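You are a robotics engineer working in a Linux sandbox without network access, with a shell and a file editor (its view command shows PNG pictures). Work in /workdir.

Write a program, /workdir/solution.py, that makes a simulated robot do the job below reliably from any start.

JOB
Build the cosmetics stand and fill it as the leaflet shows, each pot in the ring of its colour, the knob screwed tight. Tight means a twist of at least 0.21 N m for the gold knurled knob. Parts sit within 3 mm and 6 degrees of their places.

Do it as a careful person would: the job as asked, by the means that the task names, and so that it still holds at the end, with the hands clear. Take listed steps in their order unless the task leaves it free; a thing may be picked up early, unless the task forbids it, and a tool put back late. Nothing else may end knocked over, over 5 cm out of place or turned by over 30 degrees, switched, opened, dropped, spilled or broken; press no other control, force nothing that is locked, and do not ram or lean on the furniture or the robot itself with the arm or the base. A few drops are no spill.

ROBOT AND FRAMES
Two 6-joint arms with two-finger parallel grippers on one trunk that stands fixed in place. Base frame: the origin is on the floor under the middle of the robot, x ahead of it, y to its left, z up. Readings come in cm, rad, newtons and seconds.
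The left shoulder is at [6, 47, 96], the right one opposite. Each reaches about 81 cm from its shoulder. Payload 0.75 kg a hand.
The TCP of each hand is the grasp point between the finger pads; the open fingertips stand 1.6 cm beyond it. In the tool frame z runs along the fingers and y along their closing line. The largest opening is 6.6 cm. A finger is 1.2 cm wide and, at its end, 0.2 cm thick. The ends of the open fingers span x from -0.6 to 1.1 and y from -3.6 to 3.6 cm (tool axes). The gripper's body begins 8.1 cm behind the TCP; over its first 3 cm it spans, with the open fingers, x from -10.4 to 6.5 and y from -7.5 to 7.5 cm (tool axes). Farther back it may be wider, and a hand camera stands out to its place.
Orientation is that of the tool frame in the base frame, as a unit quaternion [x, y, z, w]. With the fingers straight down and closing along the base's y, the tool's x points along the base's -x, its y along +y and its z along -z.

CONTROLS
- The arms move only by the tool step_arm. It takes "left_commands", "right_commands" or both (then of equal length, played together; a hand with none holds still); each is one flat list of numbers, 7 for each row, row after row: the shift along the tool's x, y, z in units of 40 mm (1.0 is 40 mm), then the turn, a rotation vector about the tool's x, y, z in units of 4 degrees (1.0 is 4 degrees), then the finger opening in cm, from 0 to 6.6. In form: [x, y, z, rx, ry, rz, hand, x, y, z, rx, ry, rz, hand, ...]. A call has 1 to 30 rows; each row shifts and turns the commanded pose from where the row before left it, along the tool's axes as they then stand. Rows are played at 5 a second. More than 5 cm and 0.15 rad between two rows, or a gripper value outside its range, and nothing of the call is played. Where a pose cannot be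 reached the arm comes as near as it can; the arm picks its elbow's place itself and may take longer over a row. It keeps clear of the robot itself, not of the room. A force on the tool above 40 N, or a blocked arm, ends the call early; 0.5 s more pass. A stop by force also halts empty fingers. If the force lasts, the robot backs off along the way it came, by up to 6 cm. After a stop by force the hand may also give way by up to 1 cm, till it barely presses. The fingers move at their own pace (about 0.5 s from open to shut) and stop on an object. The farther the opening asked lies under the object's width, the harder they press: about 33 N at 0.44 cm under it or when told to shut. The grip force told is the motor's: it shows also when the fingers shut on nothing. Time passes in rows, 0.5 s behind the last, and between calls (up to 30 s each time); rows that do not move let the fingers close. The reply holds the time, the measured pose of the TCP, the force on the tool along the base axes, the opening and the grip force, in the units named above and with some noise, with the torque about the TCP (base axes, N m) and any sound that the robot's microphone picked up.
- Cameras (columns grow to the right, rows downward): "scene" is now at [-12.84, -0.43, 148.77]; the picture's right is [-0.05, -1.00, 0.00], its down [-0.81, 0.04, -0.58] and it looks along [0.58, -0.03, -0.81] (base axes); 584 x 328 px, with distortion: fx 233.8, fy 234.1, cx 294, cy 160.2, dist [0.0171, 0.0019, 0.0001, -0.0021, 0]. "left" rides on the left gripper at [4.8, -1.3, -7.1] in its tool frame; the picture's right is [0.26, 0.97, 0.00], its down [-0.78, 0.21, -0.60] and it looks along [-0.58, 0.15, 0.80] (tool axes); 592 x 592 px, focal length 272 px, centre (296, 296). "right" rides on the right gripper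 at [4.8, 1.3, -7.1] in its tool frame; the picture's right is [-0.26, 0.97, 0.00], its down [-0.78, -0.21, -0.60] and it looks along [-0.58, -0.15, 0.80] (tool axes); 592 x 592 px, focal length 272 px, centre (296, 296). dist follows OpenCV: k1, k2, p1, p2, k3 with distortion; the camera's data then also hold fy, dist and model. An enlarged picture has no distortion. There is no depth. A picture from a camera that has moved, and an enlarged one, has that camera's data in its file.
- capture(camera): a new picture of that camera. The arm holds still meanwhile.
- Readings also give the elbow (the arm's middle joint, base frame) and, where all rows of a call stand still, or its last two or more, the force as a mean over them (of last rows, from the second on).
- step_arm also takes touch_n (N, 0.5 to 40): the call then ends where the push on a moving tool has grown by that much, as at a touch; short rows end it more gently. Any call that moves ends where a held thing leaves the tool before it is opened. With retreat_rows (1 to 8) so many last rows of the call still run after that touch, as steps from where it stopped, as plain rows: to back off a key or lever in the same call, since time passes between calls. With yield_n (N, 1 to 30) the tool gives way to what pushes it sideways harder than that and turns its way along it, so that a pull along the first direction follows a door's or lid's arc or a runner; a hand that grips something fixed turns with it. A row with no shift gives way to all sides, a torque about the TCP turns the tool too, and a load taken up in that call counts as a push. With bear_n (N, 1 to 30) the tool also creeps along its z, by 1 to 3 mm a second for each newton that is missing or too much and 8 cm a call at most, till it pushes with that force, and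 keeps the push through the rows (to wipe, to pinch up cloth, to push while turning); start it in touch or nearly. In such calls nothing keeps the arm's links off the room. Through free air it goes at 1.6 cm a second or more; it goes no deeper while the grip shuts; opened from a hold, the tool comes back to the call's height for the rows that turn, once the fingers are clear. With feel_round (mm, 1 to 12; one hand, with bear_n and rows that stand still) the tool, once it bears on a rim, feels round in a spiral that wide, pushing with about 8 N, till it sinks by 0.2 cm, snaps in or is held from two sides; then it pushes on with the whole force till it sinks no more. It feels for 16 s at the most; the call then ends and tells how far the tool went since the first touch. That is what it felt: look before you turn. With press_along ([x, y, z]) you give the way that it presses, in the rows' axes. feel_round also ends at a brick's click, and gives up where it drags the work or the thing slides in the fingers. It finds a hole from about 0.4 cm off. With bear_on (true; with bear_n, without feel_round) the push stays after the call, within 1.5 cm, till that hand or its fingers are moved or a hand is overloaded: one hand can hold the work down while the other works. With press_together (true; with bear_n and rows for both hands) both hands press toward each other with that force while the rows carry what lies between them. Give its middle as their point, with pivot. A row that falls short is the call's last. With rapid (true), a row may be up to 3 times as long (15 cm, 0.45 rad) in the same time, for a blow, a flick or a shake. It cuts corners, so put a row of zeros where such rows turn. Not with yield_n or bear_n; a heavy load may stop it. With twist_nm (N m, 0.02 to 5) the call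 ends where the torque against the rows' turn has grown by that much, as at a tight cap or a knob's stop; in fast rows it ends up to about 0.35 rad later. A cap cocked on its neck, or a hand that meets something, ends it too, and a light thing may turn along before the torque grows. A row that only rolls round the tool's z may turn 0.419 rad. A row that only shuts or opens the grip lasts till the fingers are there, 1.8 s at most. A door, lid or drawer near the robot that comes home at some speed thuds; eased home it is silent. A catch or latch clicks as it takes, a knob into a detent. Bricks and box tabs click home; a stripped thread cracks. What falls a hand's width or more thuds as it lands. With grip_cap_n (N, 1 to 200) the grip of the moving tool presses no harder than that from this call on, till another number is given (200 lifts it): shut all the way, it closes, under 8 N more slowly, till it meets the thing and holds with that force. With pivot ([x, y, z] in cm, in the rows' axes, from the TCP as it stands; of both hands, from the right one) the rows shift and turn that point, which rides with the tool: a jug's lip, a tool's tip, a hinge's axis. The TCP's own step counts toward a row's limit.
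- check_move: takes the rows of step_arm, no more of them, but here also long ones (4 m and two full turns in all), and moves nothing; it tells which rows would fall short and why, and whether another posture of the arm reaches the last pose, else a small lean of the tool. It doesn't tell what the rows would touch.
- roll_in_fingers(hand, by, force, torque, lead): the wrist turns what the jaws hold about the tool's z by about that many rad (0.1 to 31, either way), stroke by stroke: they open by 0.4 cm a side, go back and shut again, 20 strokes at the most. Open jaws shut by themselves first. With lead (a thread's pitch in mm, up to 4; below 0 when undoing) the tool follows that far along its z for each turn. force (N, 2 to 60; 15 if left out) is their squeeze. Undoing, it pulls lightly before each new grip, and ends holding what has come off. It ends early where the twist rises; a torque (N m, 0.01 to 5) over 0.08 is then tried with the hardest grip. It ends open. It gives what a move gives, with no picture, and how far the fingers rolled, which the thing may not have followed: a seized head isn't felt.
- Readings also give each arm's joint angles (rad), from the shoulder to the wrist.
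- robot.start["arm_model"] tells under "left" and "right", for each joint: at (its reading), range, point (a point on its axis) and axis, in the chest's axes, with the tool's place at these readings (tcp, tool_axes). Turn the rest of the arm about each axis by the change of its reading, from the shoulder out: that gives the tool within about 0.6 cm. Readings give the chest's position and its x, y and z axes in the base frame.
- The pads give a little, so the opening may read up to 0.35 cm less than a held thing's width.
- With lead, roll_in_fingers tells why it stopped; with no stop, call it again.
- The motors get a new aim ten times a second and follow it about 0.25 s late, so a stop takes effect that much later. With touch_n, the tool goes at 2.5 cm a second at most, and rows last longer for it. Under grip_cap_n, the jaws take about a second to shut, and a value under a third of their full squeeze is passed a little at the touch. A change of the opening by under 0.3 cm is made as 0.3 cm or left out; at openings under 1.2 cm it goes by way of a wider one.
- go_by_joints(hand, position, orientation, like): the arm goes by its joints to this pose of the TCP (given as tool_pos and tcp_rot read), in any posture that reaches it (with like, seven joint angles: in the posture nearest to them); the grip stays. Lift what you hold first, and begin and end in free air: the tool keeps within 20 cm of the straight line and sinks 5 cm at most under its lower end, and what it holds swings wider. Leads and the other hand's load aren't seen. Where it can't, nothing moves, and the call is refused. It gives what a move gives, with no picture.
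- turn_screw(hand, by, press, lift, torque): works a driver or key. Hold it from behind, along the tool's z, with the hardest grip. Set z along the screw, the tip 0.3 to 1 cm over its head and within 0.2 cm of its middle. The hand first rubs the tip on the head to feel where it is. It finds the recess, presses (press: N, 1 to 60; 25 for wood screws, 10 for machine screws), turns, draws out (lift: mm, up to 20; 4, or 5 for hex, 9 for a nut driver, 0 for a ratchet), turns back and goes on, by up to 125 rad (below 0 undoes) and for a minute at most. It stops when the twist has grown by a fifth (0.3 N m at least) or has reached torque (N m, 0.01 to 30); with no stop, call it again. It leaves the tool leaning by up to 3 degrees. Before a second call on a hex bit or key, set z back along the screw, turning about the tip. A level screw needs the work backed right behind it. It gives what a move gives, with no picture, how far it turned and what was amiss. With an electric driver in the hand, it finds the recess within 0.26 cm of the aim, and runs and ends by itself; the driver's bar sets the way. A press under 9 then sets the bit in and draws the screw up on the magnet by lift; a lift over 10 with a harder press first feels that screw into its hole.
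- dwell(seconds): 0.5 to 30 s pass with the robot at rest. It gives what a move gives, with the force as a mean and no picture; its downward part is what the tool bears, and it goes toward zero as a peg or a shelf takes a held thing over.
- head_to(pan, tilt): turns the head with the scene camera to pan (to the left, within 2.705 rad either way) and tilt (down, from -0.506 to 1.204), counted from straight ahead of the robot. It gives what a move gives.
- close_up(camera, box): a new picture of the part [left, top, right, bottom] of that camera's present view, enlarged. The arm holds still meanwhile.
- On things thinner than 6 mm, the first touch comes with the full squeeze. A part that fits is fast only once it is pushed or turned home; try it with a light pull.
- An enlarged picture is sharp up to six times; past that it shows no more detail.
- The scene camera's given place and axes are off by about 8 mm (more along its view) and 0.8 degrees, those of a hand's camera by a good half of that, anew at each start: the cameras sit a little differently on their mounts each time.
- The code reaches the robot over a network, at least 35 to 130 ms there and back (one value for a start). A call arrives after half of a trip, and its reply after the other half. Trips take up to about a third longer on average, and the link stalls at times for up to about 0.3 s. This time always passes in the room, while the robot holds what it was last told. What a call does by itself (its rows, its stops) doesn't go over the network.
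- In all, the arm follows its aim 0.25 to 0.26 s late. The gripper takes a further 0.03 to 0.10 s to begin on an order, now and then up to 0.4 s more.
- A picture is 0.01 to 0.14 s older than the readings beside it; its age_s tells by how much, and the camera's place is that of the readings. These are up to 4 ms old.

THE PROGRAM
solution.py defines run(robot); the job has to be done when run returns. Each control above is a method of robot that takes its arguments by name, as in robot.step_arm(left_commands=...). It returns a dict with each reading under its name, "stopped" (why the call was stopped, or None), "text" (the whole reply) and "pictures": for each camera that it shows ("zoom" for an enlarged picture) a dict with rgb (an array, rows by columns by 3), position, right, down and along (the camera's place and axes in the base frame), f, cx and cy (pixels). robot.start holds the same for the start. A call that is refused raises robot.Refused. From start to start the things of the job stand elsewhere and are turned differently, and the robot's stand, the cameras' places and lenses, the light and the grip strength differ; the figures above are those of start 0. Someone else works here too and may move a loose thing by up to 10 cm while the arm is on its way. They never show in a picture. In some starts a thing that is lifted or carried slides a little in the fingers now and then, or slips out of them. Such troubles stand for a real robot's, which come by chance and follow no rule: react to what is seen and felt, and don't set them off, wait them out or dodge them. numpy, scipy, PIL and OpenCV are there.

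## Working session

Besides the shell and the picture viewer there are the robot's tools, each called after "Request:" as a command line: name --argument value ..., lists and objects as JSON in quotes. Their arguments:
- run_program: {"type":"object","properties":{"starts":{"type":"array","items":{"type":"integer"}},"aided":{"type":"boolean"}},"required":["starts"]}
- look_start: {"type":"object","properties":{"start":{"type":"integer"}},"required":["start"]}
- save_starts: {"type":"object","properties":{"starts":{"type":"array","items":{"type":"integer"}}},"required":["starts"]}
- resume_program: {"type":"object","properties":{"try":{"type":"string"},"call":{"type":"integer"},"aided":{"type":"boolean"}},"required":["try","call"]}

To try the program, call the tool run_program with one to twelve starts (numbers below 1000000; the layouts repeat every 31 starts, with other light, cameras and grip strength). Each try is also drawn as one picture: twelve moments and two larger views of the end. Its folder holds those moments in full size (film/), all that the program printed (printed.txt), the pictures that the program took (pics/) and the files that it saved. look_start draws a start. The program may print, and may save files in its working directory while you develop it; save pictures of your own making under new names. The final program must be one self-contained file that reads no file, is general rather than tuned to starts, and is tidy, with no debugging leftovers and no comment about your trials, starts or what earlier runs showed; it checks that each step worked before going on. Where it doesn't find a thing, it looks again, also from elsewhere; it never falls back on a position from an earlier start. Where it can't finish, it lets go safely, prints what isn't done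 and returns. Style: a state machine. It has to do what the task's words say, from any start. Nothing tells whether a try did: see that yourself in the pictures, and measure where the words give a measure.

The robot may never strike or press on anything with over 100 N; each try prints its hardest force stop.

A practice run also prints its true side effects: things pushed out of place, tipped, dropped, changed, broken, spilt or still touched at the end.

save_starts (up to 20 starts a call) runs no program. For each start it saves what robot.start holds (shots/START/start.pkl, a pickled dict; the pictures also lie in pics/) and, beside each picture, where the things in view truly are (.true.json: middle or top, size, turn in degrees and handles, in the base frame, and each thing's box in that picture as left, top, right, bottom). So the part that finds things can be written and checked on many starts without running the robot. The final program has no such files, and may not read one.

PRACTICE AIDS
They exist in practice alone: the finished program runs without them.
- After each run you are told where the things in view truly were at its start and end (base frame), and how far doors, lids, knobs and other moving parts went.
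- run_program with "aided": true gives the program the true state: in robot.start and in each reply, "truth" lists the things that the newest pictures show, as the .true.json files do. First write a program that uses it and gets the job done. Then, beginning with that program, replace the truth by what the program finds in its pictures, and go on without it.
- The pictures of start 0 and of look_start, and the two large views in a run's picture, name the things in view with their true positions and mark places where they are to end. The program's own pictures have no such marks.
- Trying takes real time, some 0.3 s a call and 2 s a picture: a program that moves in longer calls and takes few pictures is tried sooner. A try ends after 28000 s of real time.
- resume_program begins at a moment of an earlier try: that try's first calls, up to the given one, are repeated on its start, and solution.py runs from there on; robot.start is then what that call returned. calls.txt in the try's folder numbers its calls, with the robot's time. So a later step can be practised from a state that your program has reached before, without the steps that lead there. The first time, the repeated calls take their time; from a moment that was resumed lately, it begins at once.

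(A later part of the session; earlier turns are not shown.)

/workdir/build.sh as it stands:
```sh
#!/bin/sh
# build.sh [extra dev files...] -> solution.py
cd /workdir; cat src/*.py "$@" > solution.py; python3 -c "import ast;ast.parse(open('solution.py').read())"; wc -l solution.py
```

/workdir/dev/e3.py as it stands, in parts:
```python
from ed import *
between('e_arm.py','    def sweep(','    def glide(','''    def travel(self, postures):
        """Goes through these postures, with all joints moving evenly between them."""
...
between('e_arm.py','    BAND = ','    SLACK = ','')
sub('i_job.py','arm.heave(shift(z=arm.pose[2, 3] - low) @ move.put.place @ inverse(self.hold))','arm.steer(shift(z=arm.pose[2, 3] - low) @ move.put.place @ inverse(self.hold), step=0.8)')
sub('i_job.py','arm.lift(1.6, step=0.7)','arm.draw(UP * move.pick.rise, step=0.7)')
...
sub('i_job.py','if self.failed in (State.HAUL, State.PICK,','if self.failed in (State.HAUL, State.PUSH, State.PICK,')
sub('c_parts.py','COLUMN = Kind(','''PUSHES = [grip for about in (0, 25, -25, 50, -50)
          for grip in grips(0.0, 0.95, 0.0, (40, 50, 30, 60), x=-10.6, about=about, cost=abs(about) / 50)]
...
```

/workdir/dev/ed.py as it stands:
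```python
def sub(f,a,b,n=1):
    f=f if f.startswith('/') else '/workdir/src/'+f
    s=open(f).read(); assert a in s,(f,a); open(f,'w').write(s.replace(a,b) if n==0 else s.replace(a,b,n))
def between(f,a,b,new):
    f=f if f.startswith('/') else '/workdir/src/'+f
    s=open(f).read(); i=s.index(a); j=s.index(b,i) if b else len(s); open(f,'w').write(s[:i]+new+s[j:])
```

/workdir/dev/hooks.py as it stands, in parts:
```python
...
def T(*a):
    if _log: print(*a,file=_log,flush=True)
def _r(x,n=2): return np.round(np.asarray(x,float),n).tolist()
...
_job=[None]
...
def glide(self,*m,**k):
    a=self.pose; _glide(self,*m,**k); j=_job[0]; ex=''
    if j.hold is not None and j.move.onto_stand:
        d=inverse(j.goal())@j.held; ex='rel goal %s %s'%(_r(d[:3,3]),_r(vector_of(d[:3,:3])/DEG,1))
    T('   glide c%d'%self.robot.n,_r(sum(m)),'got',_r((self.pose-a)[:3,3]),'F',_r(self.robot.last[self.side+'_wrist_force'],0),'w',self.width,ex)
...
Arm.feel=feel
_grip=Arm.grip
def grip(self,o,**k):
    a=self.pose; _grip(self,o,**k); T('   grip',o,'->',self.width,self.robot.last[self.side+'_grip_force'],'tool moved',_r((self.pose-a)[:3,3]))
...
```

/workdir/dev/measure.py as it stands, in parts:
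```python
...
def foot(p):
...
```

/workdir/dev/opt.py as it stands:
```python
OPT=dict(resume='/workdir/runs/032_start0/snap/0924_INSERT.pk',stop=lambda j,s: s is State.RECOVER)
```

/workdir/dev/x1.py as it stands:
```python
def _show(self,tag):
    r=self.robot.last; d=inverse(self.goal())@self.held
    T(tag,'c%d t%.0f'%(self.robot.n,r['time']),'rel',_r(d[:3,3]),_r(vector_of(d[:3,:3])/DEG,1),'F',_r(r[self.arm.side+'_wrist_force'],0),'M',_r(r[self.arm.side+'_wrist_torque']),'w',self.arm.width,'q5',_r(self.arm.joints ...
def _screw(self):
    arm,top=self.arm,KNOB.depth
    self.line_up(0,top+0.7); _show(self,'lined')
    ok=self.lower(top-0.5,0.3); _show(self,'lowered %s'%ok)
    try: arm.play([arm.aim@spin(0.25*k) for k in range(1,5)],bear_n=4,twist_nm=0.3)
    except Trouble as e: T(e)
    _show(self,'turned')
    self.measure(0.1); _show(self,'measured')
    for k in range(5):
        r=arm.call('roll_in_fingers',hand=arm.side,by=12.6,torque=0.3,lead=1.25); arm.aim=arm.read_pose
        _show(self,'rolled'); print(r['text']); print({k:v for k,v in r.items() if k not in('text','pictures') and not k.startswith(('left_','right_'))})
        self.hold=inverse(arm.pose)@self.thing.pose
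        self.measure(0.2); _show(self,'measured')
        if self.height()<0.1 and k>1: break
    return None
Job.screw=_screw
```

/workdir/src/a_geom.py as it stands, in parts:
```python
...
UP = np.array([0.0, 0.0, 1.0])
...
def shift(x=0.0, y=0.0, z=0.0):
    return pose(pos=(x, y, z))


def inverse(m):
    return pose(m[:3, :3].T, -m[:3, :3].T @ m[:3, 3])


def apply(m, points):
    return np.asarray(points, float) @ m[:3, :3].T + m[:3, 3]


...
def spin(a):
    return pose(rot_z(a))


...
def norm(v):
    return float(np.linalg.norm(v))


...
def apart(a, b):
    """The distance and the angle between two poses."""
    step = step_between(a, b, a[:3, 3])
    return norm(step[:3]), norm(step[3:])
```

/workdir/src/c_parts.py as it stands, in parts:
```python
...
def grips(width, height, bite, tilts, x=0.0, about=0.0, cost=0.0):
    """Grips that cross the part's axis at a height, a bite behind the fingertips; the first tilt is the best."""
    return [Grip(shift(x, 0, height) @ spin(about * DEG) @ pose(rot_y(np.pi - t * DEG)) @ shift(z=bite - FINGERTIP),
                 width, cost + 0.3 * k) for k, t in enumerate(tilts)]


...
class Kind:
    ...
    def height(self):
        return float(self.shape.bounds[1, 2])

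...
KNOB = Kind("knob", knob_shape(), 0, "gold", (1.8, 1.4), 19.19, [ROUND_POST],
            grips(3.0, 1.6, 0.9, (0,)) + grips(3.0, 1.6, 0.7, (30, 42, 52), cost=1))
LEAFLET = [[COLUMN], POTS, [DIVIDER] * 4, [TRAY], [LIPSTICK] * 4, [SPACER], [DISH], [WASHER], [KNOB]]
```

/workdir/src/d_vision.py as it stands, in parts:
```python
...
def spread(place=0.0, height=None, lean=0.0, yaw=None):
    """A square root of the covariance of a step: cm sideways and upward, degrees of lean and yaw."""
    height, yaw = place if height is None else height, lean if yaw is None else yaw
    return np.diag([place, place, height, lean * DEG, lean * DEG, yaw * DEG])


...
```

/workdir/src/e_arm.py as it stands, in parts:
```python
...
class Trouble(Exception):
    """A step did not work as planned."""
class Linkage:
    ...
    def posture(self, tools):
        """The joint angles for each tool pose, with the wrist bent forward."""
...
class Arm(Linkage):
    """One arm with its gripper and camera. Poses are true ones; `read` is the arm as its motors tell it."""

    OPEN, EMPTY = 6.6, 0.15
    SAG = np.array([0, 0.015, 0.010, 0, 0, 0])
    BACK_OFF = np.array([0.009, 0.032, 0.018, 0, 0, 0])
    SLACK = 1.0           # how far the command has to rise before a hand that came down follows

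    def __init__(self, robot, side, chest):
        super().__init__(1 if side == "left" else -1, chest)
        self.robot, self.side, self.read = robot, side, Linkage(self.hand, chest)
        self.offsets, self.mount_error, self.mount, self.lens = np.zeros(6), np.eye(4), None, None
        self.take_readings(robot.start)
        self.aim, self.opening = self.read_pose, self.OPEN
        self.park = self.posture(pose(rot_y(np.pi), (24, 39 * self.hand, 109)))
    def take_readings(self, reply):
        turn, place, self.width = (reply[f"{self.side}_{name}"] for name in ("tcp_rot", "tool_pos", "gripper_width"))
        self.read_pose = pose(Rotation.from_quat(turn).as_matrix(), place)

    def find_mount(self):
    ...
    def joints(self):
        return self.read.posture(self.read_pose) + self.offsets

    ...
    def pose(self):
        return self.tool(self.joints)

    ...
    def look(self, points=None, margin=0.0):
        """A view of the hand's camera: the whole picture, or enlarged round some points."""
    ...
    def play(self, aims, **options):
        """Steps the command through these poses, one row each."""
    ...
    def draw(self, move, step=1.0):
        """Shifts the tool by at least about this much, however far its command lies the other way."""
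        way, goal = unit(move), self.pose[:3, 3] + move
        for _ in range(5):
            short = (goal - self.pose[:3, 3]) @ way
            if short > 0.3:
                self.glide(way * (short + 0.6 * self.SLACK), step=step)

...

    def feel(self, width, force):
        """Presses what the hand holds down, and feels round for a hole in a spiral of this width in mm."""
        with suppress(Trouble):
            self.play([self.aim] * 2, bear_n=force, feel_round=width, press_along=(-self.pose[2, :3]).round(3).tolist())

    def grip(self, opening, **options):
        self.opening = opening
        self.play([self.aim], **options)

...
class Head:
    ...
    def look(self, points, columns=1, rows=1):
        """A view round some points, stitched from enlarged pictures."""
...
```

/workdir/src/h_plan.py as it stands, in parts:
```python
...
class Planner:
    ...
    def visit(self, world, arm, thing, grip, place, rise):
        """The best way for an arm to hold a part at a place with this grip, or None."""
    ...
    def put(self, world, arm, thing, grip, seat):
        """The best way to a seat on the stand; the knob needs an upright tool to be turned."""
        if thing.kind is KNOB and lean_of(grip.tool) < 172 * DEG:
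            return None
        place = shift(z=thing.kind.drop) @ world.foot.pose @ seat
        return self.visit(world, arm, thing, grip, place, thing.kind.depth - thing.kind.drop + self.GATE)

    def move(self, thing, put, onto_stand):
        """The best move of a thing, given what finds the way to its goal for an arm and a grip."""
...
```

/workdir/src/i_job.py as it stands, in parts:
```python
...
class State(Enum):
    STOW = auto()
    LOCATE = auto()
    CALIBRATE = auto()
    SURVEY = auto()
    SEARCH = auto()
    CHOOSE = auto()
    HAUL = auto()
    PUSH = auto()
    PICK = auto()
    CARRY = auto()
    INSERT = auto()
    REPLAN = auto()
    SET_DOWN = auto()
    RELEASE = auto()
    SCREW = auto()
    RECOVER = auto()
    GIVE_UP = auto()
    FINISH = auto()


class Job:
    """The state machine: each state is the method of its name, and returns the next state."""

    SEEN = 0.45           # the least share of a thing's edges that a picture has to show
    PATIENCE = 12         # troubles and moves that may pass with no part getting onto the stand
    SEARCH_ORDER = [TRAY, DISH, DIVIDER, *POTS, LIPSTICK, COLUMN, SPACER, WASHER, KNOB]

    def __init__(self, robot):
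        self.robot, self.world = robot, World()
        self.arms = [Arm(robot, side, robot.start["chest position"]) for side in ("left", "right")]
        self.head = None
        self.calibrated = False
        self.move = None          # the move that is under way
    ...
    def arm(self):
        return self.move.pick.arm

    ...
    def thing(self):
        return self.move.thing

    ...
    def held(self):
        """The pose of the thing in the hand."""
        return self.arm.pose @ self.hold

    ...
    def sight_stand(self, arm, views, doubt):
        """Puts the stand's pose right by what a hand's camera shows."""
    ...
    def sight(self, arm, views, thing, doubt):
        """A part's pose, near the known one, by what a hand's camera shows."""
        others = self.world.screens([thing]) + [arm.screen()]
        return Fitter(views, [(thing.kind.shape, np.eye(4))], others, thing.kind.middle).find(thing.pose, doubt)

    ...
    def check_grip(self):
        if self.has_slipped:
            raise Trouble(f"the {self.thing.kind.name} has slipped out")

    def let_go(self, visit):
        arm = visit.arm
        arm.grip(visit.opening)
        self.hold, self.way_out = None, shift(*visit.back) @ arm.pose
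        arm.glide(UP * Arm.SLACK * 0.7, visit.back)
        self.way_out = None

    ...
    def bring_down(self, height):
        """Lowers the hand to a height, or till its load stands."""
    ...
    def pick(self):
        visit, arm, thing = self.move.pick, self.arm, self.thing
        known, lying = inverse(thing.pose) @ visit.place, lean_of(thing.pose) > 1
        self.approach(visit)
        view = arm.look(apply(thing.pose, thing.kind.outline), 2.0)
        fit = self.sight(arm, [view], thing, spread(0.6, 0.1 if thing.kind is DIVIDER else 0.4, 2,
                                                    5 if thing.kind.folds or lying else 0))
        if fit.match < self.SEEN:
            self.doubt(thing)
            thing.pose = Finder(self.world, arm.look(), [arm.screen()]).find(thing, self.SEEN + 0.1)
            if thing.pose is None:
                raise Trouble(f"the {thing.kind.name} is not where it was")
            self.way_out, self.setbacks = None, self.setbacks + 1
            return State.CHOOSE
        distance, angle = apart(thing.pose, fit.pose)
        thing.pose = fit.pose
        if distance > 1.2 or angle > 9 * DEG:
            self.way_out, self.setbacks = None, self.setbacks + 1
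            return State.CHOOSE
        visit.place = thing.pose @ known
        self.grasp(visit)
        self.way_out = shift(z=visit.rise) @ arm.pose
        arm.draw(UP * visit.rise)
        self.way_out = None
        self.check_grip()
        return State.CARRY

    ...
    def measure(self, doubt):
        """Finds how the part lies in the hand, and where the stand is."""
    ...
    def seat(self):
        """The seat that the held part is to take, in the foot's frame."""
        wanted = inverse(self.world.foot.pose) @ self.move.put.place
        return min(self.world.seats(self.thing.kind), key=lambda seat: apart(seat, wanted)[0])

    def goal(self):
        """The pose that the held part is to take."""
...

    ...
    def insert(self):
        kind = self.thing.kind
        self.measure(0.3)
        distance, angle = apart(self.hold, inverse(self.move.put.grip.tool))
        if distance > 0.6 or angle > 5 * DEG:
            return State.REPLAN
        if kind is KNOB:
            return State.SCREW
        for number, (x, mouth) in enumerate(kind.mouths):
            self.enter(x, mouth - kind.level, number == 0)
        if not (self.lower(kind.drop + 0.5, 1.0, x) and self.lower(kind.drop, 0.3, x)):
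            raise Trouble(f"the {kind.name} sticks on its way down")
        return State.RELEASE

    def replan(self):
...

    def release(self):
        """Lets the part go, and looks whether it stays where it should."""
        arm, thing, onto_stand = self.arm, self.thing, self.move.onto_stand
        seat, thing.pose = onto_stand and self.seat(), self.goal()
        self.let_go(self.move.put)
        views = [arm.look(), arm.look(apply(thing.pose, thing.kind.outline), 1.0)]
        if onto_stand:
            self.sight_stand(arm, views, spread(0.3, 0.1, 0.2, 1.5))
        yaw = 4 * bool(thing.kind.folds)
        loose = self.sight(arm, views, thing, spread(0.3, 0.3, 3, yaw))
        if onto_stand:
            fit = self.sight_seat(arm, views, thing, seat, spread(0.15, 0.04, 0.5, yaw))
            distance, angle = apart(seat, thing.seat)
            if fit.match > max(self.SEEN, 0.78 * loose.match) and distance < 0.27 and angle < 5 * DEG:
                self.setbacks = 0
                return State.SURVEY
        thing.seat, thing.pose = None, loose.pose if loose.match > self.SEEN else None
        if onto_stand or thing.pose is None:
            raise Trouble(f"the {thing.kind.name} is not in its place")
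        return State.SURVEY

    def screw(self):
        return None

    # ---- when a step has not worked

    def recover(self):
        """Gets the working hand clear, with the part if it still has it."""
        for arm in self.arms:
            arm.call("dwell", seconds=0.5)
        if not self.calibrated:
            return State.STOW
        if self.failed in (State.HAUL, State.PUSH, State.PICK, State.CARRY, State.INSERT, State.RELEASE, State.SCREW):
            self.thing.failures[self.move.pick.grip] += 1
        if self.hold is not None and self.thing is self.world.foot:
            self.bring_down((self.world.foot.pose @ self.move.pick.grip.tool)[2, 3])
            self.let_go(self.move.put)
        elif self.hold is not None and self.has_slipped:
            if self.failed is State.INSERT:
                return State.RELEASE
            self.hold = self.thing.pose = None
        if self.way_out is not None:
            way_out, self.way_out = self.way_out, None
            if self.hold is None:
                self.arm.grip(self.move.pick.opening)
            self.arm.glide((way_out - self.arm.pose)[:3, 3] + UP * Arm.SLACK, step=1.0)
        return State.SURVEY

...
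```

Request:
resume_program --try "032_start0" --call 924

```text
start 0: the program ran to its end; ended at 1605 s after 27 calls; force stops 0; side effects: none; picture: runs/033_start0/film.png
truly, at the start (base frame, cm): cream stand foot middle [53.0, 0.8, 85.3], turned -90.0 degrees; grooved cream column middle [33.5, -10.9, 77.5], turned -56.0 degrees; small green pot middle [42.1, -43.9, 76.1], turned -174.0 degrees; pink divider middle [60.0, -14.2, 78.0], turned 0.0 degrees; red lipstick middle [34.4, -23.0, 77.6], turned -51.0 degrees; small blue pot middle [39.8, -32.1, 77.1], turned -166.0 degrees; pink divider middle [60.0, -18.2, 78.0], turned 0.0 degrees; red lipstick middle [53.4, -21.6, 78.6], turned 158.0 degrees; small yellow pot middle [37.0, 1.3, 77.1], turned 24.0 degrees; pink divider middle [60.0, -22.2, 78.0], turned 0.0 degrees; red lipstick middle [62.3, -41.4, 77.6], turned 100.0 degrees; small purple pot middle [50.0, -28.5, 77.1], turned -101.0 degrees; pink divider middle [60.0, -26.2, 78.0], turned 0.0 degrees; red lipstick middle [42.0, -21.3, 78.6], turned -35.0 degrees; cream lipstick tray middle [64.0, 33.4, 76.3], turned 35.0 degrees; gold spacer middle [53.3, -11.7, 78.3], turned -80.0 degrees
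truly, at the end (base frame, cm): cream stand foot middle [45.5, -19.2, 85.3], turned 29.0 degrees; small green pot middle [47.0, -13.6, 78.1], turned -66.0 degrees; pink divider middle [42.9, -14.4, 79.0], turned -60.0 degrees; red lipstick middle [46.9, -14.3, 87.1], turned 50.0 degrees; small blue pot middle [40.0, -17.6, 78.1], turned -107.0 degrees; pink divider middle [40.8, -21.7, 79.0], turned 30.0 degrees; small yellow pot middle [43.9, -24.6, 78.1], turned 158.0 degrees; red lipstick middle [40.7, -17.8, 87.1], turned 175.0 degrees; pink divider middle [50.1, -16.6, 79.0], turned -150.0 degrees; red lipstick middle [44.2, -23.9, 87.1], turned 130.0 degrees; cream lipstick tray middle [45.5, -19.1, 84.3], turned 29.0 degrees; pink top dish middle [45.4, -19.2, 93.0], turned 56.0 degrees; white knob washer middle [45.4, -19.2, 94.0], turned 152.0 degrees; gold knurled knob middle [45.5, -19.2, 95.9], turned 85.0 degrees; green parts board middle [51.5, 0.8, 75.2], turned -90.0 degrees; small yellow t-shirt middle [54.1, 0.7, 70.3], its own corners (two of the hem, then the upper outer ends) [[31.0, 17.4, 70.3], [31.0, -15.9, 70.3], [65.6, -24.5, 70.4], [65.6, 26.0, 70.4]], the middle of its top edge [74.4, 0.7, 70.3], 100% lying open
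[1.0, 0.0, 0.0], [0.0, 1.0, 0.0], [0.0, 0.0, 1.0]], 'head pan, tilt': [0.0, 0.902], 'stops so far': '1, the hardest at 40 N', 'fingers rolled': 6.004, 'strokes': 8}
time: 1539.0
left_tool_pos: [24.19, 39.39, 109.87]
left_tcp_rot: [0.001, 1.0, 0.006, 0.016]
left_wrist_force: [0.9, 0.4, -0.8]
left_mean force: [-0.06, 0.2, 0.02]
left_wrist_torque: [-0.01, 0.01, 0.05]
left_gripper_width: 0.0
left_grip_force: 25.7
left_joint angles: [0.422, -0.541, 0.0, 1.943, -0.024, 1.717, 0.417]
left_elbow: [-3.4, 51.21, 124.81]
right_tool_pos: [45.55, -19.06, 94.61]
right_tcp_rot: [0.83, 0.557, -0.014, 0.022]
right_wrist_force: [-2.8, -2.2, -1.0]
right_mean force: [-1.4, -1.33, -0.73]
right_wrist_torque: [0.24, -0.16, -0.04]
right_gripper_width: 3.94
right_grip_force: 0.1
right_joint angles: [0.632, 0.492, 0.0, 1.25, -0.042, 1.429, 2.597]
right_elbow: [21.72, -35.51, 119.59]
chest position: [-0.01, -0.0, 96.0]
chest axes: [[1.0, 0.0, 0.0], [0.0, 1.0, 0.0], [0.0, 0.0, 1.0]]
head pan, tilt: [0.0, 0.902]
stops so far: 1, the hardest at 40 N
fingers rolled: 4.835
strokes: 7
{'stopped': None, 'time': 1539.0, 'chest position': [-0.01, -0.0, 96.0], 'chest axes': [[1.0, 0.0, 0.0], [0.0, 1.0, 0.0], [0.0, 0.0, 1.0]], 'head pan, tilt': [0.0, 0.902], 'stops so far': '1, the hardest at 40 N', 'fingers rolled': 4.835, 'strokes': 7}
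time: 1604.7
left_tool_pos: [24.19, 39.39, 109.87]
left_tcp_rot: [0.001, 1.0, 0.006, 0.016]
left_wrist_force: [0.5, -0.7, 0.1]
left_mean force: [0.11, 0.01, 0.08]
left_wrist_torque: [-0.01, -0.03, -0.01]
left_gripper_width: 0.0
left_grip_force: 26.6
left_joint angles: [0.422, -0.541, 0.0, 1.943, -0.024, 1.717, 0.417]
left_elbow: [-3.4, 51.21, 124.81]
right_tool_pos: [45.57, -18.99, 94.61]
right_tcp_rot: [0.82, 0.572, -0.014, 0.021]
right_wrist_force: [-9.7, -6.5, -3.2]
right_mean force: [-7.33, -5.4, -2.22]
right_wrist_torque: [0.23, -0.15, 0.01]
right_gripper_width: 3.94
right_grip_force: 0.2
right_joint angles: [0.632, 0.494, 0.0, 1.244, -0.04, 1.431, 2.56]
right_elbow: [21.72, -35.51, 119.59]
chest position: [-0.01, -0.0, 96.0]
chest axes: [[1.0, 0.0, 0.0], [0.0, 1.0, 0.0], [0.0, 0.0, 1.0]]
head pan, tilt: [0.0, 0.902]
stops so far: 1, the hardest at 40 N
fingers rolled: 10.734
strokes: 6
{'stopped': None, 'time': 1604.7, 'chest position': [-0.01, -0.0, 96.0], 'chest axes': [[1.0, 0.0, 0.0], [0.0, 1.0, 0.0], [0.0, 0.0, 1.0]], 'head pan, tilt': [0.0, 0.902], 'stops so far': '1, the hardest at 40 N', 'fingers rolled': 10.734, 'strokes': 6}
not done: 1 x knob
```

```bash
cd /workdir; cat runs/033_start0/trace.txt | cut -c1-520
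```

```text
resumed /workdir/runs/032_start0/snap/0924_INSERT.pk time 1293.3
INSERT c924 t1293 real16 
   fit001 knob m0.69 n477 moved [0.05, 0.01, 0.03] [0.6, -0.6, -0.0] doubt mm [0.07, 0.04, 0.09]
   fit002 foot m0.69 n1365 moved [-0.06, 0.06, 0.03] [-0.3, 0.2, -0.8] doubt mm [0.14, 0.18, 0.14]
   settle True rounds 4 miss [0.03, 0.04, 0.02] [0.0, -0.2, 0.2]
   fit003 knob m0.66 n477 moved [-0.0, 0.0, 0.0] [0.1, 0.1, -0.0] doubt mm [0.07, 0.04, 0.09]
   fit004 foot m0.76 n1253 moved [-0.02, -0.0, -0.02] [-0.1, 0.0, -0.1] doubt mm [0.14, 0.17, 0.15]
lined c932 t1301 rel [-0.01, 0.09, 2.09] [0.2, -0.2, -0.0] F [-3.0, -3.0, 2.0] M [-0.12, 0.31, -0.01] w 2.82 q5 0.04 | None |  | stops so far: 1, the hardest at 40 N
   glide c933 [0.0, 0.0, -1.25] got [0.15, -0.05, -1.12] F [1.0, 2.0, 4.0] w 2.79 rel goal [0.1, -0.04, 0.97] [0.0, -0.6, 0.0]
lowered True c933 t1304 rel [0.1, -0.04, 0.97] [0.0, -0.6, 0.0] F [1.0, 2.0, 4.0] M [-0.16, 0.21, 0.0] w 2.79 q5 0.04 | None |  | stops so far: 1, the hardest at 40 N
turned c934 t1306 rel [-0.01, -0.06, 0.7] [0.0, -0.8, -0.0] F [0.0, -1.0, 7.0] M [-0.19, 0.21, 0.04] w 2.79 q5 1.04 | None |  | stops so far: 1, the hardest at 40 N
   fit005 knob m0.66 n476 moved [-0.04, 0.02, 0.03] [0.5, 0.7, -0.0] doubt mm [0.06, 0.06, 0.09]
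   fit006 foot m0.79 n1320 moved [0.02, 0.03, -0.0] [-0.0, -0.1, -0.2] doubt mm [0.12, 0.13, 0.06]
measured c936 t1306 rel [-0.03, -0.06, 0.72] [0.1, 0.1, -0.0] F [0.0, -1.0, 7.0] M [-0.19, 0.21, 0.04] w 2.79 q5 1.04 | None |  | stops so far: 1, the hardest at 40 N
rolled c937 t1340 rel [0.33, -0.02, 0.72] [0.4, -0.6, -0.0] F [-2.0, -1.0, -0.0] M [0.08, -0.27, 0.04] w 2.82 q5 2.61 | the arm has no room for the strokes |  | stopped: the arm has no room for the strokes
   fit007 knob m0.68 n488 moved [0.01, 0.04, -0.03] [0.1, -0.4, -0.0] doubt mm [0.05, 0.05, 0.09]
   fit008 foot m0.79 n1353 moved [0.0, 0.0, 0.0] [0.0, -0.0, 0.2] doubt mm [0.13, 0.11, 0.06]
measured c939 t1340 rel [-0.01, -0.05, 0.7] [0.3, -0.1, 0.0] F [-2.0, -1.0, -0.0] M [0.08, -0.27, 0.04] w 2.82 q5 2.61 | the arm has no room for the strokes |  | stopped: the arm has no room for the strokes
rolled c940 t1408 rel [0.02, -0.02, -0.84] [-0.1, -0.1, -0.0] F [1.0, 1.0, 0.0] M [-0.11, 0.01, 0.06] w 4.4 q5 2.72 | None |  | strokes: 8
   fit009 knob m0.71 n522 moved [-0.1, -0.27, -0.12] [0.1, -0.1, -0.0] doubt mm [0.05, 0.05, 0.07]
   fit010 foot m0.80 n1349 moved [-0.1, -0.34, 0.01] [-0.0, 0.0, -1.7] doubt mm [0.11, 0.11, 0.06]
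measured c942 t1408 rel [-0.01, -0.05, 0.6] [0.4, -0.1, -0.0] F [1.0, 1.0, 0.0] M [-0.11, 0.01, 0.06] w 4.4 q5 2.72 | None |  | strokes: 8
rolled c943 t1476 rel [-0.05, -0.22, -0.18] [0.3, -0.1, 0.0] F [-3.0, -3.0, -1.0] M [0.21, -0.13, 0.01] w 3.94 q5 2.65 | None |  | strokes: 8
   fit011 knob m0.74 n532 moved [-0.03, 0.04, -0.09] [0.1, -0.1, -0.0] doubt mm [0.04, 0.05, 0.06]
   fit012 foot m0.77 n1338 moved [-0.04, -0.05, 0.03] [0.2, -0.2, 0.2] doubt mm [0.12, 0.1, 0.07]
measured c945 t1476 rel [0.05, 0.05, 0.49] [0.1, 0.1, -0.0] F [-3.0, -3.0, -1.0] M [0.21, -0.13, 0.01] w 3.94 q5 2.65 | None |  | strokes: 8
rolled c946 t1539 rel [-0.01, 0.11, 0.25] [0.2, 0.3, 0.0] F [-3.0, -2.0, -1.0] M [0.24, -0.16, -0.04] w 3.94 q5 2.56 | None |  | strokes: 7
   fit013 knob m0.74 n525 moved [-0.07, -0.0, -0.08] [-0.1, -0.1, -0.0] doubt mm [0.04, 0.05, 0.06]
   fit014 foot m0.77 n1375 moved [-0.07, -0.07, -0.01] [0.0, 0.0, -0.3] doubt mm [0.13, 0.1, 0.06]
measured c948 t1539 rel [0.03, 0.04, 0.41] [0.1, 0.1, 0.0] F [-3.0, -2.0, -1.0] M [0.24, -0.16, -0.04] w 3.94 q5 2.56 | None |  | strokes: 7
rolled c949 t1605 rel [0.0, 0.19, 0.42] [0.2, 0.1, -0.0] F [-10.0, -6.0, -3.0] M [0.23, -0.15, 0.01] w 3.94 q5 2.53 | None |  | strokes: 6
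   fit015 knob m0.70 n527 moved [-0.0, 0.08, -0.12] [-0.0, -0.2, -0.0] doubt mm [0.04, 0.05, 0.06]
   fit016 foot m0.77 n1374 moved [0.04, 0.02, 0.0] [0.0, -0.0, -0.2] doubt mm [0.13, 0.1, 0.06]
measured c951 t1605 rel [0.03, 0.06, 0.3] [0.1, 0.1, 0.0] F [-10.0, -6.0, -3.0] M [0.23, -0.15, 0.01] w 3.94 q5 2.52 | None |  | strokes: 6
END c951 t1605 real709
```

```bash
cd /workdir; python3 - <<'E'
s=open('dev/x1.py').read()
i=s.index("    try: arm.play([arm.aim@spin(0.25*k)"); j=s.index("    return None\nJob")
s=s[:i]+'''    def turn(to,pace,**o):
        a=to-arm.read.posture(arm.aim)[5]; n=min(int(abs(a)/pace)+1,30); a=np.clip(a,-n*pace,n*pace)
        try: arm.play([arm.aim@spin(a*k/n) for k in range(1,n+1)],**o)
        except Trouble as e: T(e); return True
    turn(2.7,0.25,bear_n=4,twist_nm=0.3); _show(self,'turned')
    self.measure(0.1); _show(self,'measured')
    for k in range(12):
        self.thing.pose=self.held
        arm.grip(5.0); turn(-2.7,0.41)
        self.hold=inverse(arm.pose)@self.thing.pose
        self.measure(0.15); _show(self,'back'); T('   hold',_r(inverse(self.hold)[:3,3]),_r(self.hold[:3,3]))
        want=self.thing.pose[:3,3]+UP*2.3-arm.pose[:3,3]
        if norm(want)>0.15: arm.glide(want,step=0.3); self.hold=inverse(arm.pose)@self.thing.pose
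        arm.grip(0.0)
        h=self.height()
        if h>0.2: st=turn(2.7,0.41,twist_nm=0.15)
        else:
            for to in(-0.9,0.9,2.7):
                st=turn(to,0.07,twist_nm=0.1); _show(self,'slow')
                if st: break
        _show(self,'turned')
        if st: break
    arm.grip(5.0); turn(0,0.41); self.hold=inverse(arm.pose)@self.thing.pose; self.measure(0.15); _show(self,'back'); arm.grip(0.0)
    for k in range(14):
        q=arm.read.posture(arm.aim)[5]; turn(q+0.04,0.021); _show(self,'step cmd %.3f q %.3f'%(q+.04,arm.read.posture(arm.read_pose)[5]))
        if abs(self.robot.last[arm.side+'_wrist_torque'][2])>0.32: break
    arm.grip(5.0); arm.draw(UP*5)
'''+s[j:]
open('dev/x1.py','w').write(s)
E
./build.sh dev/hooks.py dev/x1.py
```

```text
2515 solution.py
```

Request:
resume_program --try "032_start0" --call 924

```text
start 0: the program ran to its end; ended at 1428 s after 74 calls; force stops 0; side effects: none; picture: runs/034_start0/film.png
truly, at the start (base frame, cm): cream stand foot middle [53.0, 0.8, 85.3], turned -90.0 degrees; grooved cream column middle [33.5, -10.9, 77.5], turned -56.0 degrees; small green pot middle [42.1, -43.9, 76.1], turned -174.0 degrees; pink divider middle [60.0, -14.2, 78.0], turned 0.0 degrees; red lipstick middle [34.4, -23.0, 77.6], turned -51.0 degrees; small blue pot middle [39.8, -32.1, 77.1], turned -166.0 degrees; pink divider middle [60.0, -18.2, 78.0], turned 0.0 degrees; red lipstick middle [53.4, -21.6, 78.6], turned 158.0 degrees; small yellow pot middle [37.0, 1.3, 77.1], turned 24.0 degrees; pink divider middle [60.0, -22.2, 78.0], turned 0.0 degrees; red lipstick middle [62.3, -41.4, 77.6], turned 100.0 degrees; small purple pot middle [50.0, -28.5, 77.1], turned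 -101.0 degrees; pink divider middle [60.0, -26.2, 78.0], turned 0.0 degrees; red lipstick middle [42.0, -21.3, 78.6], turned -35.0 degrees; cream lipstick tray middle [64.0, 33.4, 76.3], turned 35.0 degrees; gold spacer middle [53.3, -11.7, 78.3], turned -80.0 degrees
truly, at the end (base frame, cm): cream stand foot middle [45.3, -18.6, 85.3], turned 26.0 degrees; small green pot middle [47.2, -13.1, 78.1], turned -70.0 degrees; pink divider middle [43.0, -13.6, 79.0], turned -63.0 degrees; red lipstick middle [46.9, -13.8, 87.1], turned 47.0 degrees; small blue pot middle [40.0, -16.6, 78.1], turned -110.0 degrees; pink divider middle [40.5, -20.8, 79.0], turned 27.0 degrees; small yellow pot middle [43.4, -23.9, 78.1], turned 154.0 degrees; red lipstick middle [40.6, -16.9, 87.1], turned 171.0 degrees; red lipstick middle [43.7, -23.2, 87.1], turned 126.0 degrees; cream lipstick tray middle [45.3, -18.5, 84.3], turned 26.0 degrees; pink top dish middle [45.3, -18.5, 93.0], turned -158.0 degrees; white knob washer middle [45.3, -18.5, 94.0], turned -63.0 degrees; gold knurled knob middle [45.3, -18.6, 95.5], turned -117.0 degrees; green parts board middle [51.5, 0.8, 75.2], turned -90.0 degrees; small yellow t-shirt middle [54.1, 0.7, 70.3], its own corners (two of the hem, then the upper outer ends) [[31.0, 17.4, 70.3], [31.0, -15.9, 70.3], [65.6, -24.5, 70.4], [65.6, 26.0, 70.4]], the middle of its top edge [74.4, 0.7, 70.3], 100% lying open; cosmetics stand leaflet middle [83.2, -6.5, 87.3], turned -97.0 degrees
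not done: 1 x knob
```

```bash
cd /workdir; cat runs/034_start0/trace.txt | sed 's/| None |  | stops so far.*//; s/doubt mm.*//' | grep -v "fit0.. knob" | cut -c1-220
```

```text
resumed /workdir/runs/032_start0/snap/0924_INSERT.pk time 1293.3
INSERT c924 t1293 real3 
   fit002 foot m0.69 n1365 moved [-0.06, 0.06, 0.04] [-0.3, 0.2, -0.9] 
   settle True rounds 4 miss [0.0, -0.0, 0.11] [0.1, -0.4, 0.0]
   fit004 foot m0.75 n1273 moved [-0.02, -0.0, -0.03] [-0.0, 0.1, -0.1] 
lined c932 t1301 rel [-0.03, 0.04, 2.17] [0.2, -0.5, 0.0] F [2.0, 1.0, 3.0] M [-0.1, 0.29, -0.01] w 2.82 q5 0.04 
   glide c933 [0.0, 0.0, -1.33] got [0.1, -0.03, -1.29] F [-1.0, -0.0, 4.0] w 2.82 rel goal [0.04, -0.05, 0.89] [0.0, -0.5, -0.0]
lowered True c933 t1305 rel [0.04, -0.05, 0.89] [0.0, -0.5, -0.0] F [-1.0, -0.0, 4.0] M [-0.14, 0.29, -0.01] w 2.82 q5 0.04 
turned c934 t1308 rel [0.0, -0.02, 0.67] [0.6, -0.5, 0.0] F [2.0, 1.0, 7.0] M [-0.07, 0.26, 0.05] w 2.79 q5 2.63 
   fit006 foot m0.79 n1319 moved [0.03, 0.05, -0.0] [0.1, -0.1, 0.1] 
measured c936 t1308 rel [0.04, -0.01, 0.7] [0.2, 0.3, 0.0] F [2.0, 1.0, 7.0] M [-0.07, 0.26, 0.05] w 2.79 q5 2.63 
   grip 5.0 -> 4.99 0.0 tool moved [-0.02, -0.06, -0.26]
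   fit008 foot m0.77 n1398 moved [0.02, -0.02, 0.02] [-0.0, -0.0, 0.2] 
back c940 t1313 rel [0.06, 0.01, 0.68] [0.3, 0.3, -0.0] F [-2.0, -1.0, 0.0] M [0.08, 0.0, -0.02] w 4.99 q5 -2.76 
   hold [0.11, -0.07, 1.61] [0.15, -0.06, 1.61]
   glide c941 [0.11, 0.07, 0.69] got [0.03, 0.06, 0.49] F [-8.0, -7.0, -4.0] w 4.99 rel goal [-0.0, 0.01, 1.17] [0.3, 0.1, -0.0]
   grip 0.0 -> 2.88 33.8 tool moved [-0.01, 0.02, 0.01]
turned c943 t1322 rel [0.09, -0.02, 0.6] [-0.6, 0.8, 0.0] F [-4.0, -3.0, 1.0] M [0.22, -0.13, 0.07] w 2.88 q5 2.63 
   grip 5.0 -> 4.96 0.1 tool moved [-0.01, 0.01, 0.01]
   fit010 foot m0.78 n1507 moved [0.05, -0.08, 0.02] [0.0, -0.0, -0.4] 
back c947 t1326 rel [0.04, -0.05, 0.58] [0.3, -0.1, 0.0] F [-10.0, -8.0, -3.0] M [0.23, -0.15, -0.01] w 4.96 q5 -2.76 
   hold [-0.03, -0.04, 2.28] [0.1, 0.01, 2.28]
   grip 0.0 -> 2.76 33.1 tool moved [0.08, 0.04, -0.03]
turned c949 t1332 rel [-0.02, 0.04, 0.46] [0.3, 0.6, 0.0] F [-1.0, -1.0, -1.0] M [0.17, 0.31, 0.0] w 2.76 q5 2.63 
   grip 5.0 -> 4.96 0.0 tool moved [-0.0, 0.02, -0.01]
   fit012 foot m0.81 n1490 moved [-0.03, -0.0, 0.0] [-0.0, -0.0, -0.1] 
back c953 t1337 rel [0.01, -0.06, 0.47] [0.2, -0.3, 0.0] F [-4.0, -3.0, -1.0] M [0.09, -0.11, 0.0] w 4.96 q5 -2.76 
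   hold [-0.03, 0.0, 2.28] [0.07, -0.01, 2.28]
   grip 0.0 -> 2.88 33.2 tool moved [0.06, 0.06, -0.01]
turned c955 t1343 rel [0.03, 0.04, 0.41] [0.8, 0.2, 0.0] F [-2.0, -3.0, 1.0] M [-0.04, 0.23, 0.04] w 2.88 q5 2.63 
   grip 5.0 -> 4.99 0.1 tool moved [-0.01, 0.02, -0.0]
   fit014 foot m0.81 n1491 moved [0.0, 0.0, 0.01] [-0.0, -0.0, -0.1] 
back c959 t1348 rel [-0.04, -0.05, 0.36] [-0.1, -0.3, -0.0] F [3.0, 1.0, 2.0] M [-0.16, 0.23, 0.0] w 4.99 q5 -2.76 
   hold [0.0, 0.05, 2.34] [0.07, 0.02, 2.34]
   grip 0.0 -> 2.82 32.9 tool moved [0.09, 0.02, -0.04]
turned c961 t1354 rel [0.2, 0.13, 0.19] [1.1, -0.6, 0.0] F [-2.0, -2.0, -0.0] M [0.04, 0.16, 0.07] w 2.76 q5 2.63 
   grip 5.0 -> 4.96 0.0 tool moved [0.06, -0.04, -0.01]
   fit016 foot m0.81 n1495 moved [-0.17, 0.18, -0.01] [-0.0, -0.0, -1.8] 
back c965 t1359 rel [-0.06, -0.01, 0.25] [-0.3, -0.1, -0.0] F [1.0, 1.0, -0.0] M [-0.09, -0.04, 0.02] w 4.96 q5 -2.76 
   hold [-0.12, -0.12, 2.35] [-0.04, -0.16, 2.35]
   glide c966 [-0.12, 0.11, -0.05] got [0.03, 0.09, -0.11] F [8.0, 6.0, 2.0] w 4.96 rel goal [0.03, -0.05, 0.14] [-0.4, -0.1, 0.0]
   grip 0.0 -> 2.85 33.2 tool moved [-0.1, 0.11, 0.0]
turned c968 t1366 rel [0.11, 0.15, 0.19] [0.3, -1.2, -0.0] F [-5.0, -3.0, -0.0] M [0.2, 0.16, 0.05] w 2.82 q5 2.63 
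   grip 5.0 -> 5.02 0.0 tool moved [0.04, -0.01, -0.0]
   fit018 foot m0.80 n1507 moved [-0.13, -0.07, -0.01] [0.0, -0.0, -0.8] 
back c972 t1370 rel [-0.05, 0.03, 0.14] [-0.2, 0.1, 0.0] F [-4.0, -3.0, -3.0] M [0.09, -0.29, 0.03] w 5.02 q5 -2.76 
   hold [-0.05, -0.08, 2.32] [-0.03, -0.01, 2.33]
   grip 0.0 -> 2.85 33.0 tool moved [0.11, 0.04, 0.04]
slow c974 t1381 rel [-0.02, -0.17, 0.14] [-1.8, 2.2, -0.0] F [-11.0, -8.0, -1.0] M [0.2, -0.07, 0.06] w 2.82 q5 -0.97 
slow c975 t1386 rel [0.02, 0.09, 0.04] [-3.0, 0.3, 0.0] F [-1.0, -1.0, 0.0] M [0.4, -0.1, 0.06] w 2.82 q5 0.83 
slow c976 t1392 rel [-0.08, 0.02, -0.01] [-1.1, -0.8, 0.0] F [-6.0, -3.0, -2.0] M [0.25, -0.09, 0.04] w 2.82 q5 2.63 
turned c976 t1392 rel [-0.08, 0.02, -0.01] [-1.1, -0.8, 0.0] F [-6.0, -3.0, -2.0] M [0.25, -0.09, 0.04] w 2.82 q5 2.63 
   grip 5.0 -> 5.02 0.0 tool moved [0.04, -0.01, 0.0]
   fit020 foot m0.79 n1502 moved [0.03, -0.04, 0.02] [0.0, -0.1, -0.4] 
back c980 t1397 rel [-0.02, 0.06, 0.03] [-0.0, 0.2, -0.0] F [4.0, 2.0, 1.0] M [-0.21, 0.16, 0.02] w 5.02 q5 -2.76 
   hold [-0.17, -0.02, 2.32] [-0.12, -0.01, 2.33]
   glide c981 [-0.15, -0.06, -0.02] got [0.05, 0.1, -0.03] F [11.0, 7.0, 3.0] w 5.02 rel goal [-0.1, -0.02, 0.0] [0.0, 0.3, -0.0]
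   grip 0.0 -> 2.79 32.7 tool moved [0.0, -0.04, -0.01]
slow c983 t1407 rel [0.18, 0.1, -0.03] [0.6, 2.4, 0.0] F [-6.0, -4.0, 0.0] M [0.25, -0.27, 0.06] w 2.79 q5 -0.97 
the right arm stopped: stopped in row 16 (right hand): the torque grew by the amount asked; the commanded pose is now the measured one
slow c984 t1412 rel [0.06, 0.22, -0.07] [-0.8, 3.1, -0.0] F [8.0, 6.0, 5.0] M [-0.22, 0.12, -0.17] w 2.79 q5 0.07 | stopped in row 16 (right hand): the torque grew by the amount asked; the commanded pose is now the measu
turned c984 t1412 rel [0.06, 0.22, -0.07] [-0.8, 3.1, -0.0] F [8.0, 6.0, 5.0] M [-0.22, 0.12, -0.17] w 2.79 q5 0.07 | stopped in row 16 (right hand): the torque grew by the amount asked; the commanded pose is now the mea
   grip 5.0 -> 4.99 0.0 tool moved [-0.01, 0.01, -0.01]
   fit022 foot m0.76 n1422 moved [-0.12, 0.2, -0.03] [-0.1, 0.1, -1.4] 
back c988 t1414 rel [0.01, 0.06, -0.01] [0.0, -0.0, -0.0] F [1.0, 1.0, 1.0] M [-0.25, 0.16, -0.03] w 4.99 q5 -0.06 
   grip 0.0 -> 2.76 32.8 tool moved [0.03, -0.0, -0.0]
step cmd 0.040 q -0.013 c990 t1418 rel [-0.01, 0.07, -0.01] [0.0, -0.1, 0.0] F [-3.0, -2.0, 0.0] M [0.02, -0.15, 0.23] w 2.76 q5 -0.05 
step cmd 0.080 q 0.023 c991 t1419 rel [-0.02, 0.07, -0.01] [0.1, 0.0, 0.0] F [3.0, 1.0, 1.0] M [-0.02, 0.0, 0.26] w 2.76 q5 -0.01 
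step cmd 0.120 q 0.065 c992 t1420 rel [-0.0, 0.08, -0.01] [0.1, -0.0, 0.0] F [1.0, 1.0, -1.0] M [0.0, -0.02, 0.31] w 2.76 q5 0.03 
step cmd 0.160 q 0.105 c993 t1421 rel [-0.02, 0.08, -0.02] [0.1, 0.1, -0.0] F [-4.0, -3.0, 0.0] M [0.28, -0.17, 0.28] w 2.76 q5 0.07 
step cmd 0.200 q 0.144 c994 t1422 rel [-0.01, 0.09, -0.02] [0.2, 0.0, 0.0] F [7.0, 4.0, 3.0] M [-0.09, 0.39, 0.31] w 2.76 q5 0.11 
step cmd 0.240 q 0.179 c995 t1424 rel [-0.04, 0.09, -0.03] [0.2, 0.1, 0.0] F [8.0, 6.0, 6.0] M [-0.14, 0.39, 0.31] w 2.76 q5 0.14 
step cmd 0.280 q 0.214 c996 t1424 rel [-0.04, 0.08, -0.02] [0.2, 0.2, 0.0] F [-4.0, -3.0, 0.0] M [0.07, -0.22, 0.36] w 2.76 q5 0.18 
   grip 5.0 -> 4.96 0.0 tool moved [-0.04, -0.05, 0.02]
   glide c998 [0.0, 0.0, 5.6] got [-0.09, 0.11, 5.13] F [-6.0, -4.0, -5.0] w 4.96 rel goal [0.11, 0.05, 5.13] [0.6, -0.2, -0.0]
END c998 t1428 real344
```

```bash
cd /workdir; python3 - <<'E'
import sys; sys.path.insert(0,'dev')
from ed import *
sub('e_arm.py','''        turn, place, self.width = (reply[f"{self.side}_{name}"] for name in ("tcp_rot", "tool_pos", "gripper_width"))
        self.read_pose = pose(Rotation.from_quat(turn).as_matrix(), place)
''','''        turn, place, self.width, torque = (reply[f"{self.side}_{name}"]
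                                           for name in ("tcp_rot", "tool_pos", "gripper_width", "wrist_torque"))
        self.read_pose = pose(Rotation.from_quat(turn).as_matrix(), place)
        self.twist = -self.read_pose[:3, 2] @ torque
''')
between('e_arm.py','    def feel(self','    def grip(self','''    def tries(self, aims, **options):
        """Plays rows that may well end early, and tells whether they run to their end."""
        before = self.read_pose
        try:
            self.play(aims, **options)
        except Trouble:
            return False
        if "bear_n" in options:
            self.aim = shift(*(self.read_pose - before)[:3, 3]) @ self.aim
        return True

    def feel(self, width, force):
        """Presses what the hand holds down, and feels round for a hole in a spiral of this width in mm."""
        self.tries([self.aim] * 2, bear_n=force, feel_round=width, press_along=(-self.pose[2, :3]).round(3).tolist())

    def roll(self, angle, pace=0.41, **options):
        """Turns the last joint to an angle, and tells whether it gets there."""
        turn = angle - self.read.posture(self.aim)[5]
        return self.tries([self.aim @ spin(a) for a in np.linspace(0, turn, int(abs(turn) / pace) + 2)[1:]], **options)

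''')
sub('e_arm.py','''    SLACK = 1.0 ''','''    STROKE = 2.7          # how far the last joint turns either way
    SLACK = 1.0 ''')
sub('c_parts.py','''grips(3.0, 1.6, 0.7, (30, 42, 52), cost=1))''','''grips(3.0, 1.6, 0.7, (30, 42, 52), cost=1), drop=0.8)''')
sub('i_job.py','''    RELEASE = auto()
    SCREW = auto()
''','''    THREAD = auto()
    SCREW = auto()
    TIGHTEN = auto()
    RELEASE = auto()
''')
sub('i_job.py','''        if kind is KNOB:
            return State.SCREW
''','')
sub('i_job.py','''sticks on its way down")
        return State.RELEASE
''','''sticks on its way down")
        return State.THREAD if kind is KNOB else State.RELEASE
''')
between('i_job.py','    def screw(self):','    # ---- when a step','')
sub('i_job.py','''    def release(self):''','''    def thread(self):
        """Presses the knob onto the post, and gives it its first turn."""
        arm = self.arm
        start = arm.joints[5]
        if not arm.roll(Arm.STROKE, 0.25, bear_n=4, twist_nm=0.2):
            arm.roll(start - 0.3)
            raise Trouble("the knob jams at the start of its thread")
        arm.glide(UP * 0.5 * Arm.SLACK)
        return State.SCREW

    def regrip(self, angle):
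        """Lets the knob go, turns the wrist back to an angle, sees where the knob is and grips it again."""
        arm, knob, grip = self.arm, self.thing, self.move.put.grip
        knob.pose, self.hold = self.held, None
        arm.grip(grip.width + 2)
        arm.roll(angle)
        views = [arm.look(), arm.look(apply(knob.pose, KNOB.outline), 1.5)]
        self.sight_stand(arm, views, spread(0.3, 0.1, 0.2, 2))
        fit = self.sight(arm, views, knob, spread(0.2, 0.2, 1, 0))
        if fit.match < self.SEEN:
            raise Trouble("the knob is not to be seen on the post")
        knob.pose = fit.pose
        off = (knob.pose @ grip.tool - arm.pose)[:3, 3]
        if norm(off[:2]) > 0.4 or abs(off[2]) > 1:
            raise Trouble("the hand has left the knob's middle")
        if abs(off[2]) > 0.2:
            arm.glide(UP * off[2], step=0.3)
        self.hold = inverse(arm.pose) @ knob.pose
        arm.grip(0.0)
        self.check_grip()

    def screw(self):
        """Turns the knob down by one stroke of the wrist: pressing till it follows the thread, slowly near its seat."""
        arm, before = self.arm, self.move.put.place[2, 3]
        self.regrip(-Arm.STROKE)
        self.move.put.place = self.held
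        stalls = before - self.held[2, 3] < 0.02
        self.setbacks += stalls
        press = dict(bear_n=4) if stalls and self.height() > KNOB.drop - 0.2 else {}
        near = self.height() < 0.2
        free = arm.roll(Arm.STROKE, 0.09 if near else 0.41, twist_nm=0.12 if near else 0.2, **press)
        return State.TIGHTEN if near and not free else State.SCREW

    def tighten(self):
        """Turns the seated knob on in small steps, till two readings in a row show that it is tight."""
        arm, twists = self.arm, [0.0]
        self.regrip(0.0)
        for angle in np.arange(1, 26) * 0.04:
            arm.roll(angle, 0.021)
            twists.append(arm.twist)
            if min(twists[-2:]) > self.TIGHT:
                return State.RELEASE
        self.setbacks += 3
        return State.SCREW

    def release(self):''')
sub('i_job.py','''    PATIENCE = 12 ''','''    TIGHT = 0.3           # the twist in N m to which the knob is turned
    PATIENCE = 12 ''')
sub('i_job.py','''        self.way_out = shift(z=visit.rise) @ arm.pose
''','''        self.way_out = shift(z=visit.rise) @ arm.pose
        if thing.kind is KNOB and self.move.onto_stand and apart(self.held, self.goal())[0] < 1.2:
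            return State.SCREW
''')
between('i_job.py','        if self.failed in (State.HAUL','        elif self.hold is not None and self.has_slipped','''        if self.failed in (State.HAUL, State.PUSH, State.PICK, State.CARRY, State.INSERT, State.RELEASE):
            self.thing.failures[self.move.pick.grip] += 1
        if self.hold is not None and self.thing is self.world.foot:
            self.bring_down((self.world.foot.pose @ self.move.pick.grip.tool)[2, 3])
            self.let_go(self.move.put)
        elif self.hold is not None and self.failed in (State.SCREW, State.TIGHTEN):
            self.thing.pose, self.hold = self.held, None
''')
s=open('dev/hooks.py').read()
s=s.replace("_grip=Arm.grip\n",'''_roll=Arm.roll
def roll(self,a,*p,**k):
    r=_roll(self,a,*p,**k); j=_job[0]
    T('   roll c%d t%.0f'%(self.robot.n,self.robot.last['time']),_r(a),k,r,'q',_r(self.joints[5]),'twist',_r(self.twist),'F',_r(self.robot.last[self.side+'_wrist_force'],0),'h',_r(j.height()) if j.hold is not None else '',self.robot.last['stopped'] or '', *[v for k,v in self.robot.last.items() if 'sound' in k or 'hear' in k]); return r
Arm.roll=roll
_grip=Arm.grip
''')
open('dev/hooks.py','w').write(s)
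E
./build.sh dev/hooks.py
```

```text
2558 solution.py
```

Request:
resume_program --try "032_start0" --call 924

```text
start 0: the program ran to its end; ended at 1429 s after 80 calls; force stops 0; side effects: none; picture: runs/035_start0/film.png
truly, at the start (base frame, cm): cream stand foot middle [53.0, 0.8, 85.3], turned -90.0 degrees; grooved cream column middle [33.5, -10.9, 77.5], turned -56.0 degrees; small green pot middle [42.1, -43.9, 76.1], turned -174.0 degrees; pink divider middle [60.0, -14.2, 78.0], turned 0.0 degrees; red lipstick middle [34.4, -23.0, 77.6], turned -51.0 degrees; small blue pot middle [39.8, -32.1, 77.1], turned -166.0 degrees; pink divider middle [60.0, -18.2, 78.0], turned 0.0 degrees; red lipstick middle [53.4, -21.6, 78.6], turned 158.0 degrees; small yellow pot middle [37.0, 1.3, 77.1], turned 24.0 degrees; pink divider middle [60.0, -22.2, 78.0], turned 0.0 degrees; red lipstick middle [62.3, -41.4, 77.6], turned 100.0 degrees; small purple pot middle [50.0, -28.5, 77.1], turned -101.0 degrees; pink divider middle [60.0, -26.2, 78.0], turned 0.0 degrees; red lipstick middle [42.0, -21.3, 78.6], turned -35.0 degrees; cream lipstick tray middle [64.0, 33.4, 76.3], turned 35.0 degrees; gold spacer middle [53.3, -11.7, 78.3], turned -80.0 degrees
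truly, at the end (base frame, cm): cream stand foot middle [45.3, -18.5, 85.3], turned 25.0 degrees; small green pot middle [47.3, -13.0, 78.1], turned -70.0 degrees; pink divider middle [43.1, -13.5, 79.0], turned -64.0 degrees; red lipstick middle [47.0, -13.7, 87.1], turned 46.0 degrees; small blue pot middle [40.0, -16.5, 78.1], turned -111.0 degrees; pink divider middle [40.5, -20.7, 79.0], turned 26.0 degrees; small yellow pot middle [43.4, -23.8, 78.1], turned 154.0 degrees; red lipstick middle [40.7, -16.7, 87.1], turned 170.0 degrees; red lipstick middle [43.7, -23.1, 87.1], turned 125.0 degrees; cream lipstick tray middle [45.4, -18.4, 84.3], turned 26.0 degrees; pink top dish middle [45.3, -18.4, 93.0], turned -158.0 degrees; gold knurled knob middle [45.3, -18.5, 95.5], turned -119.0 degrees
done
```

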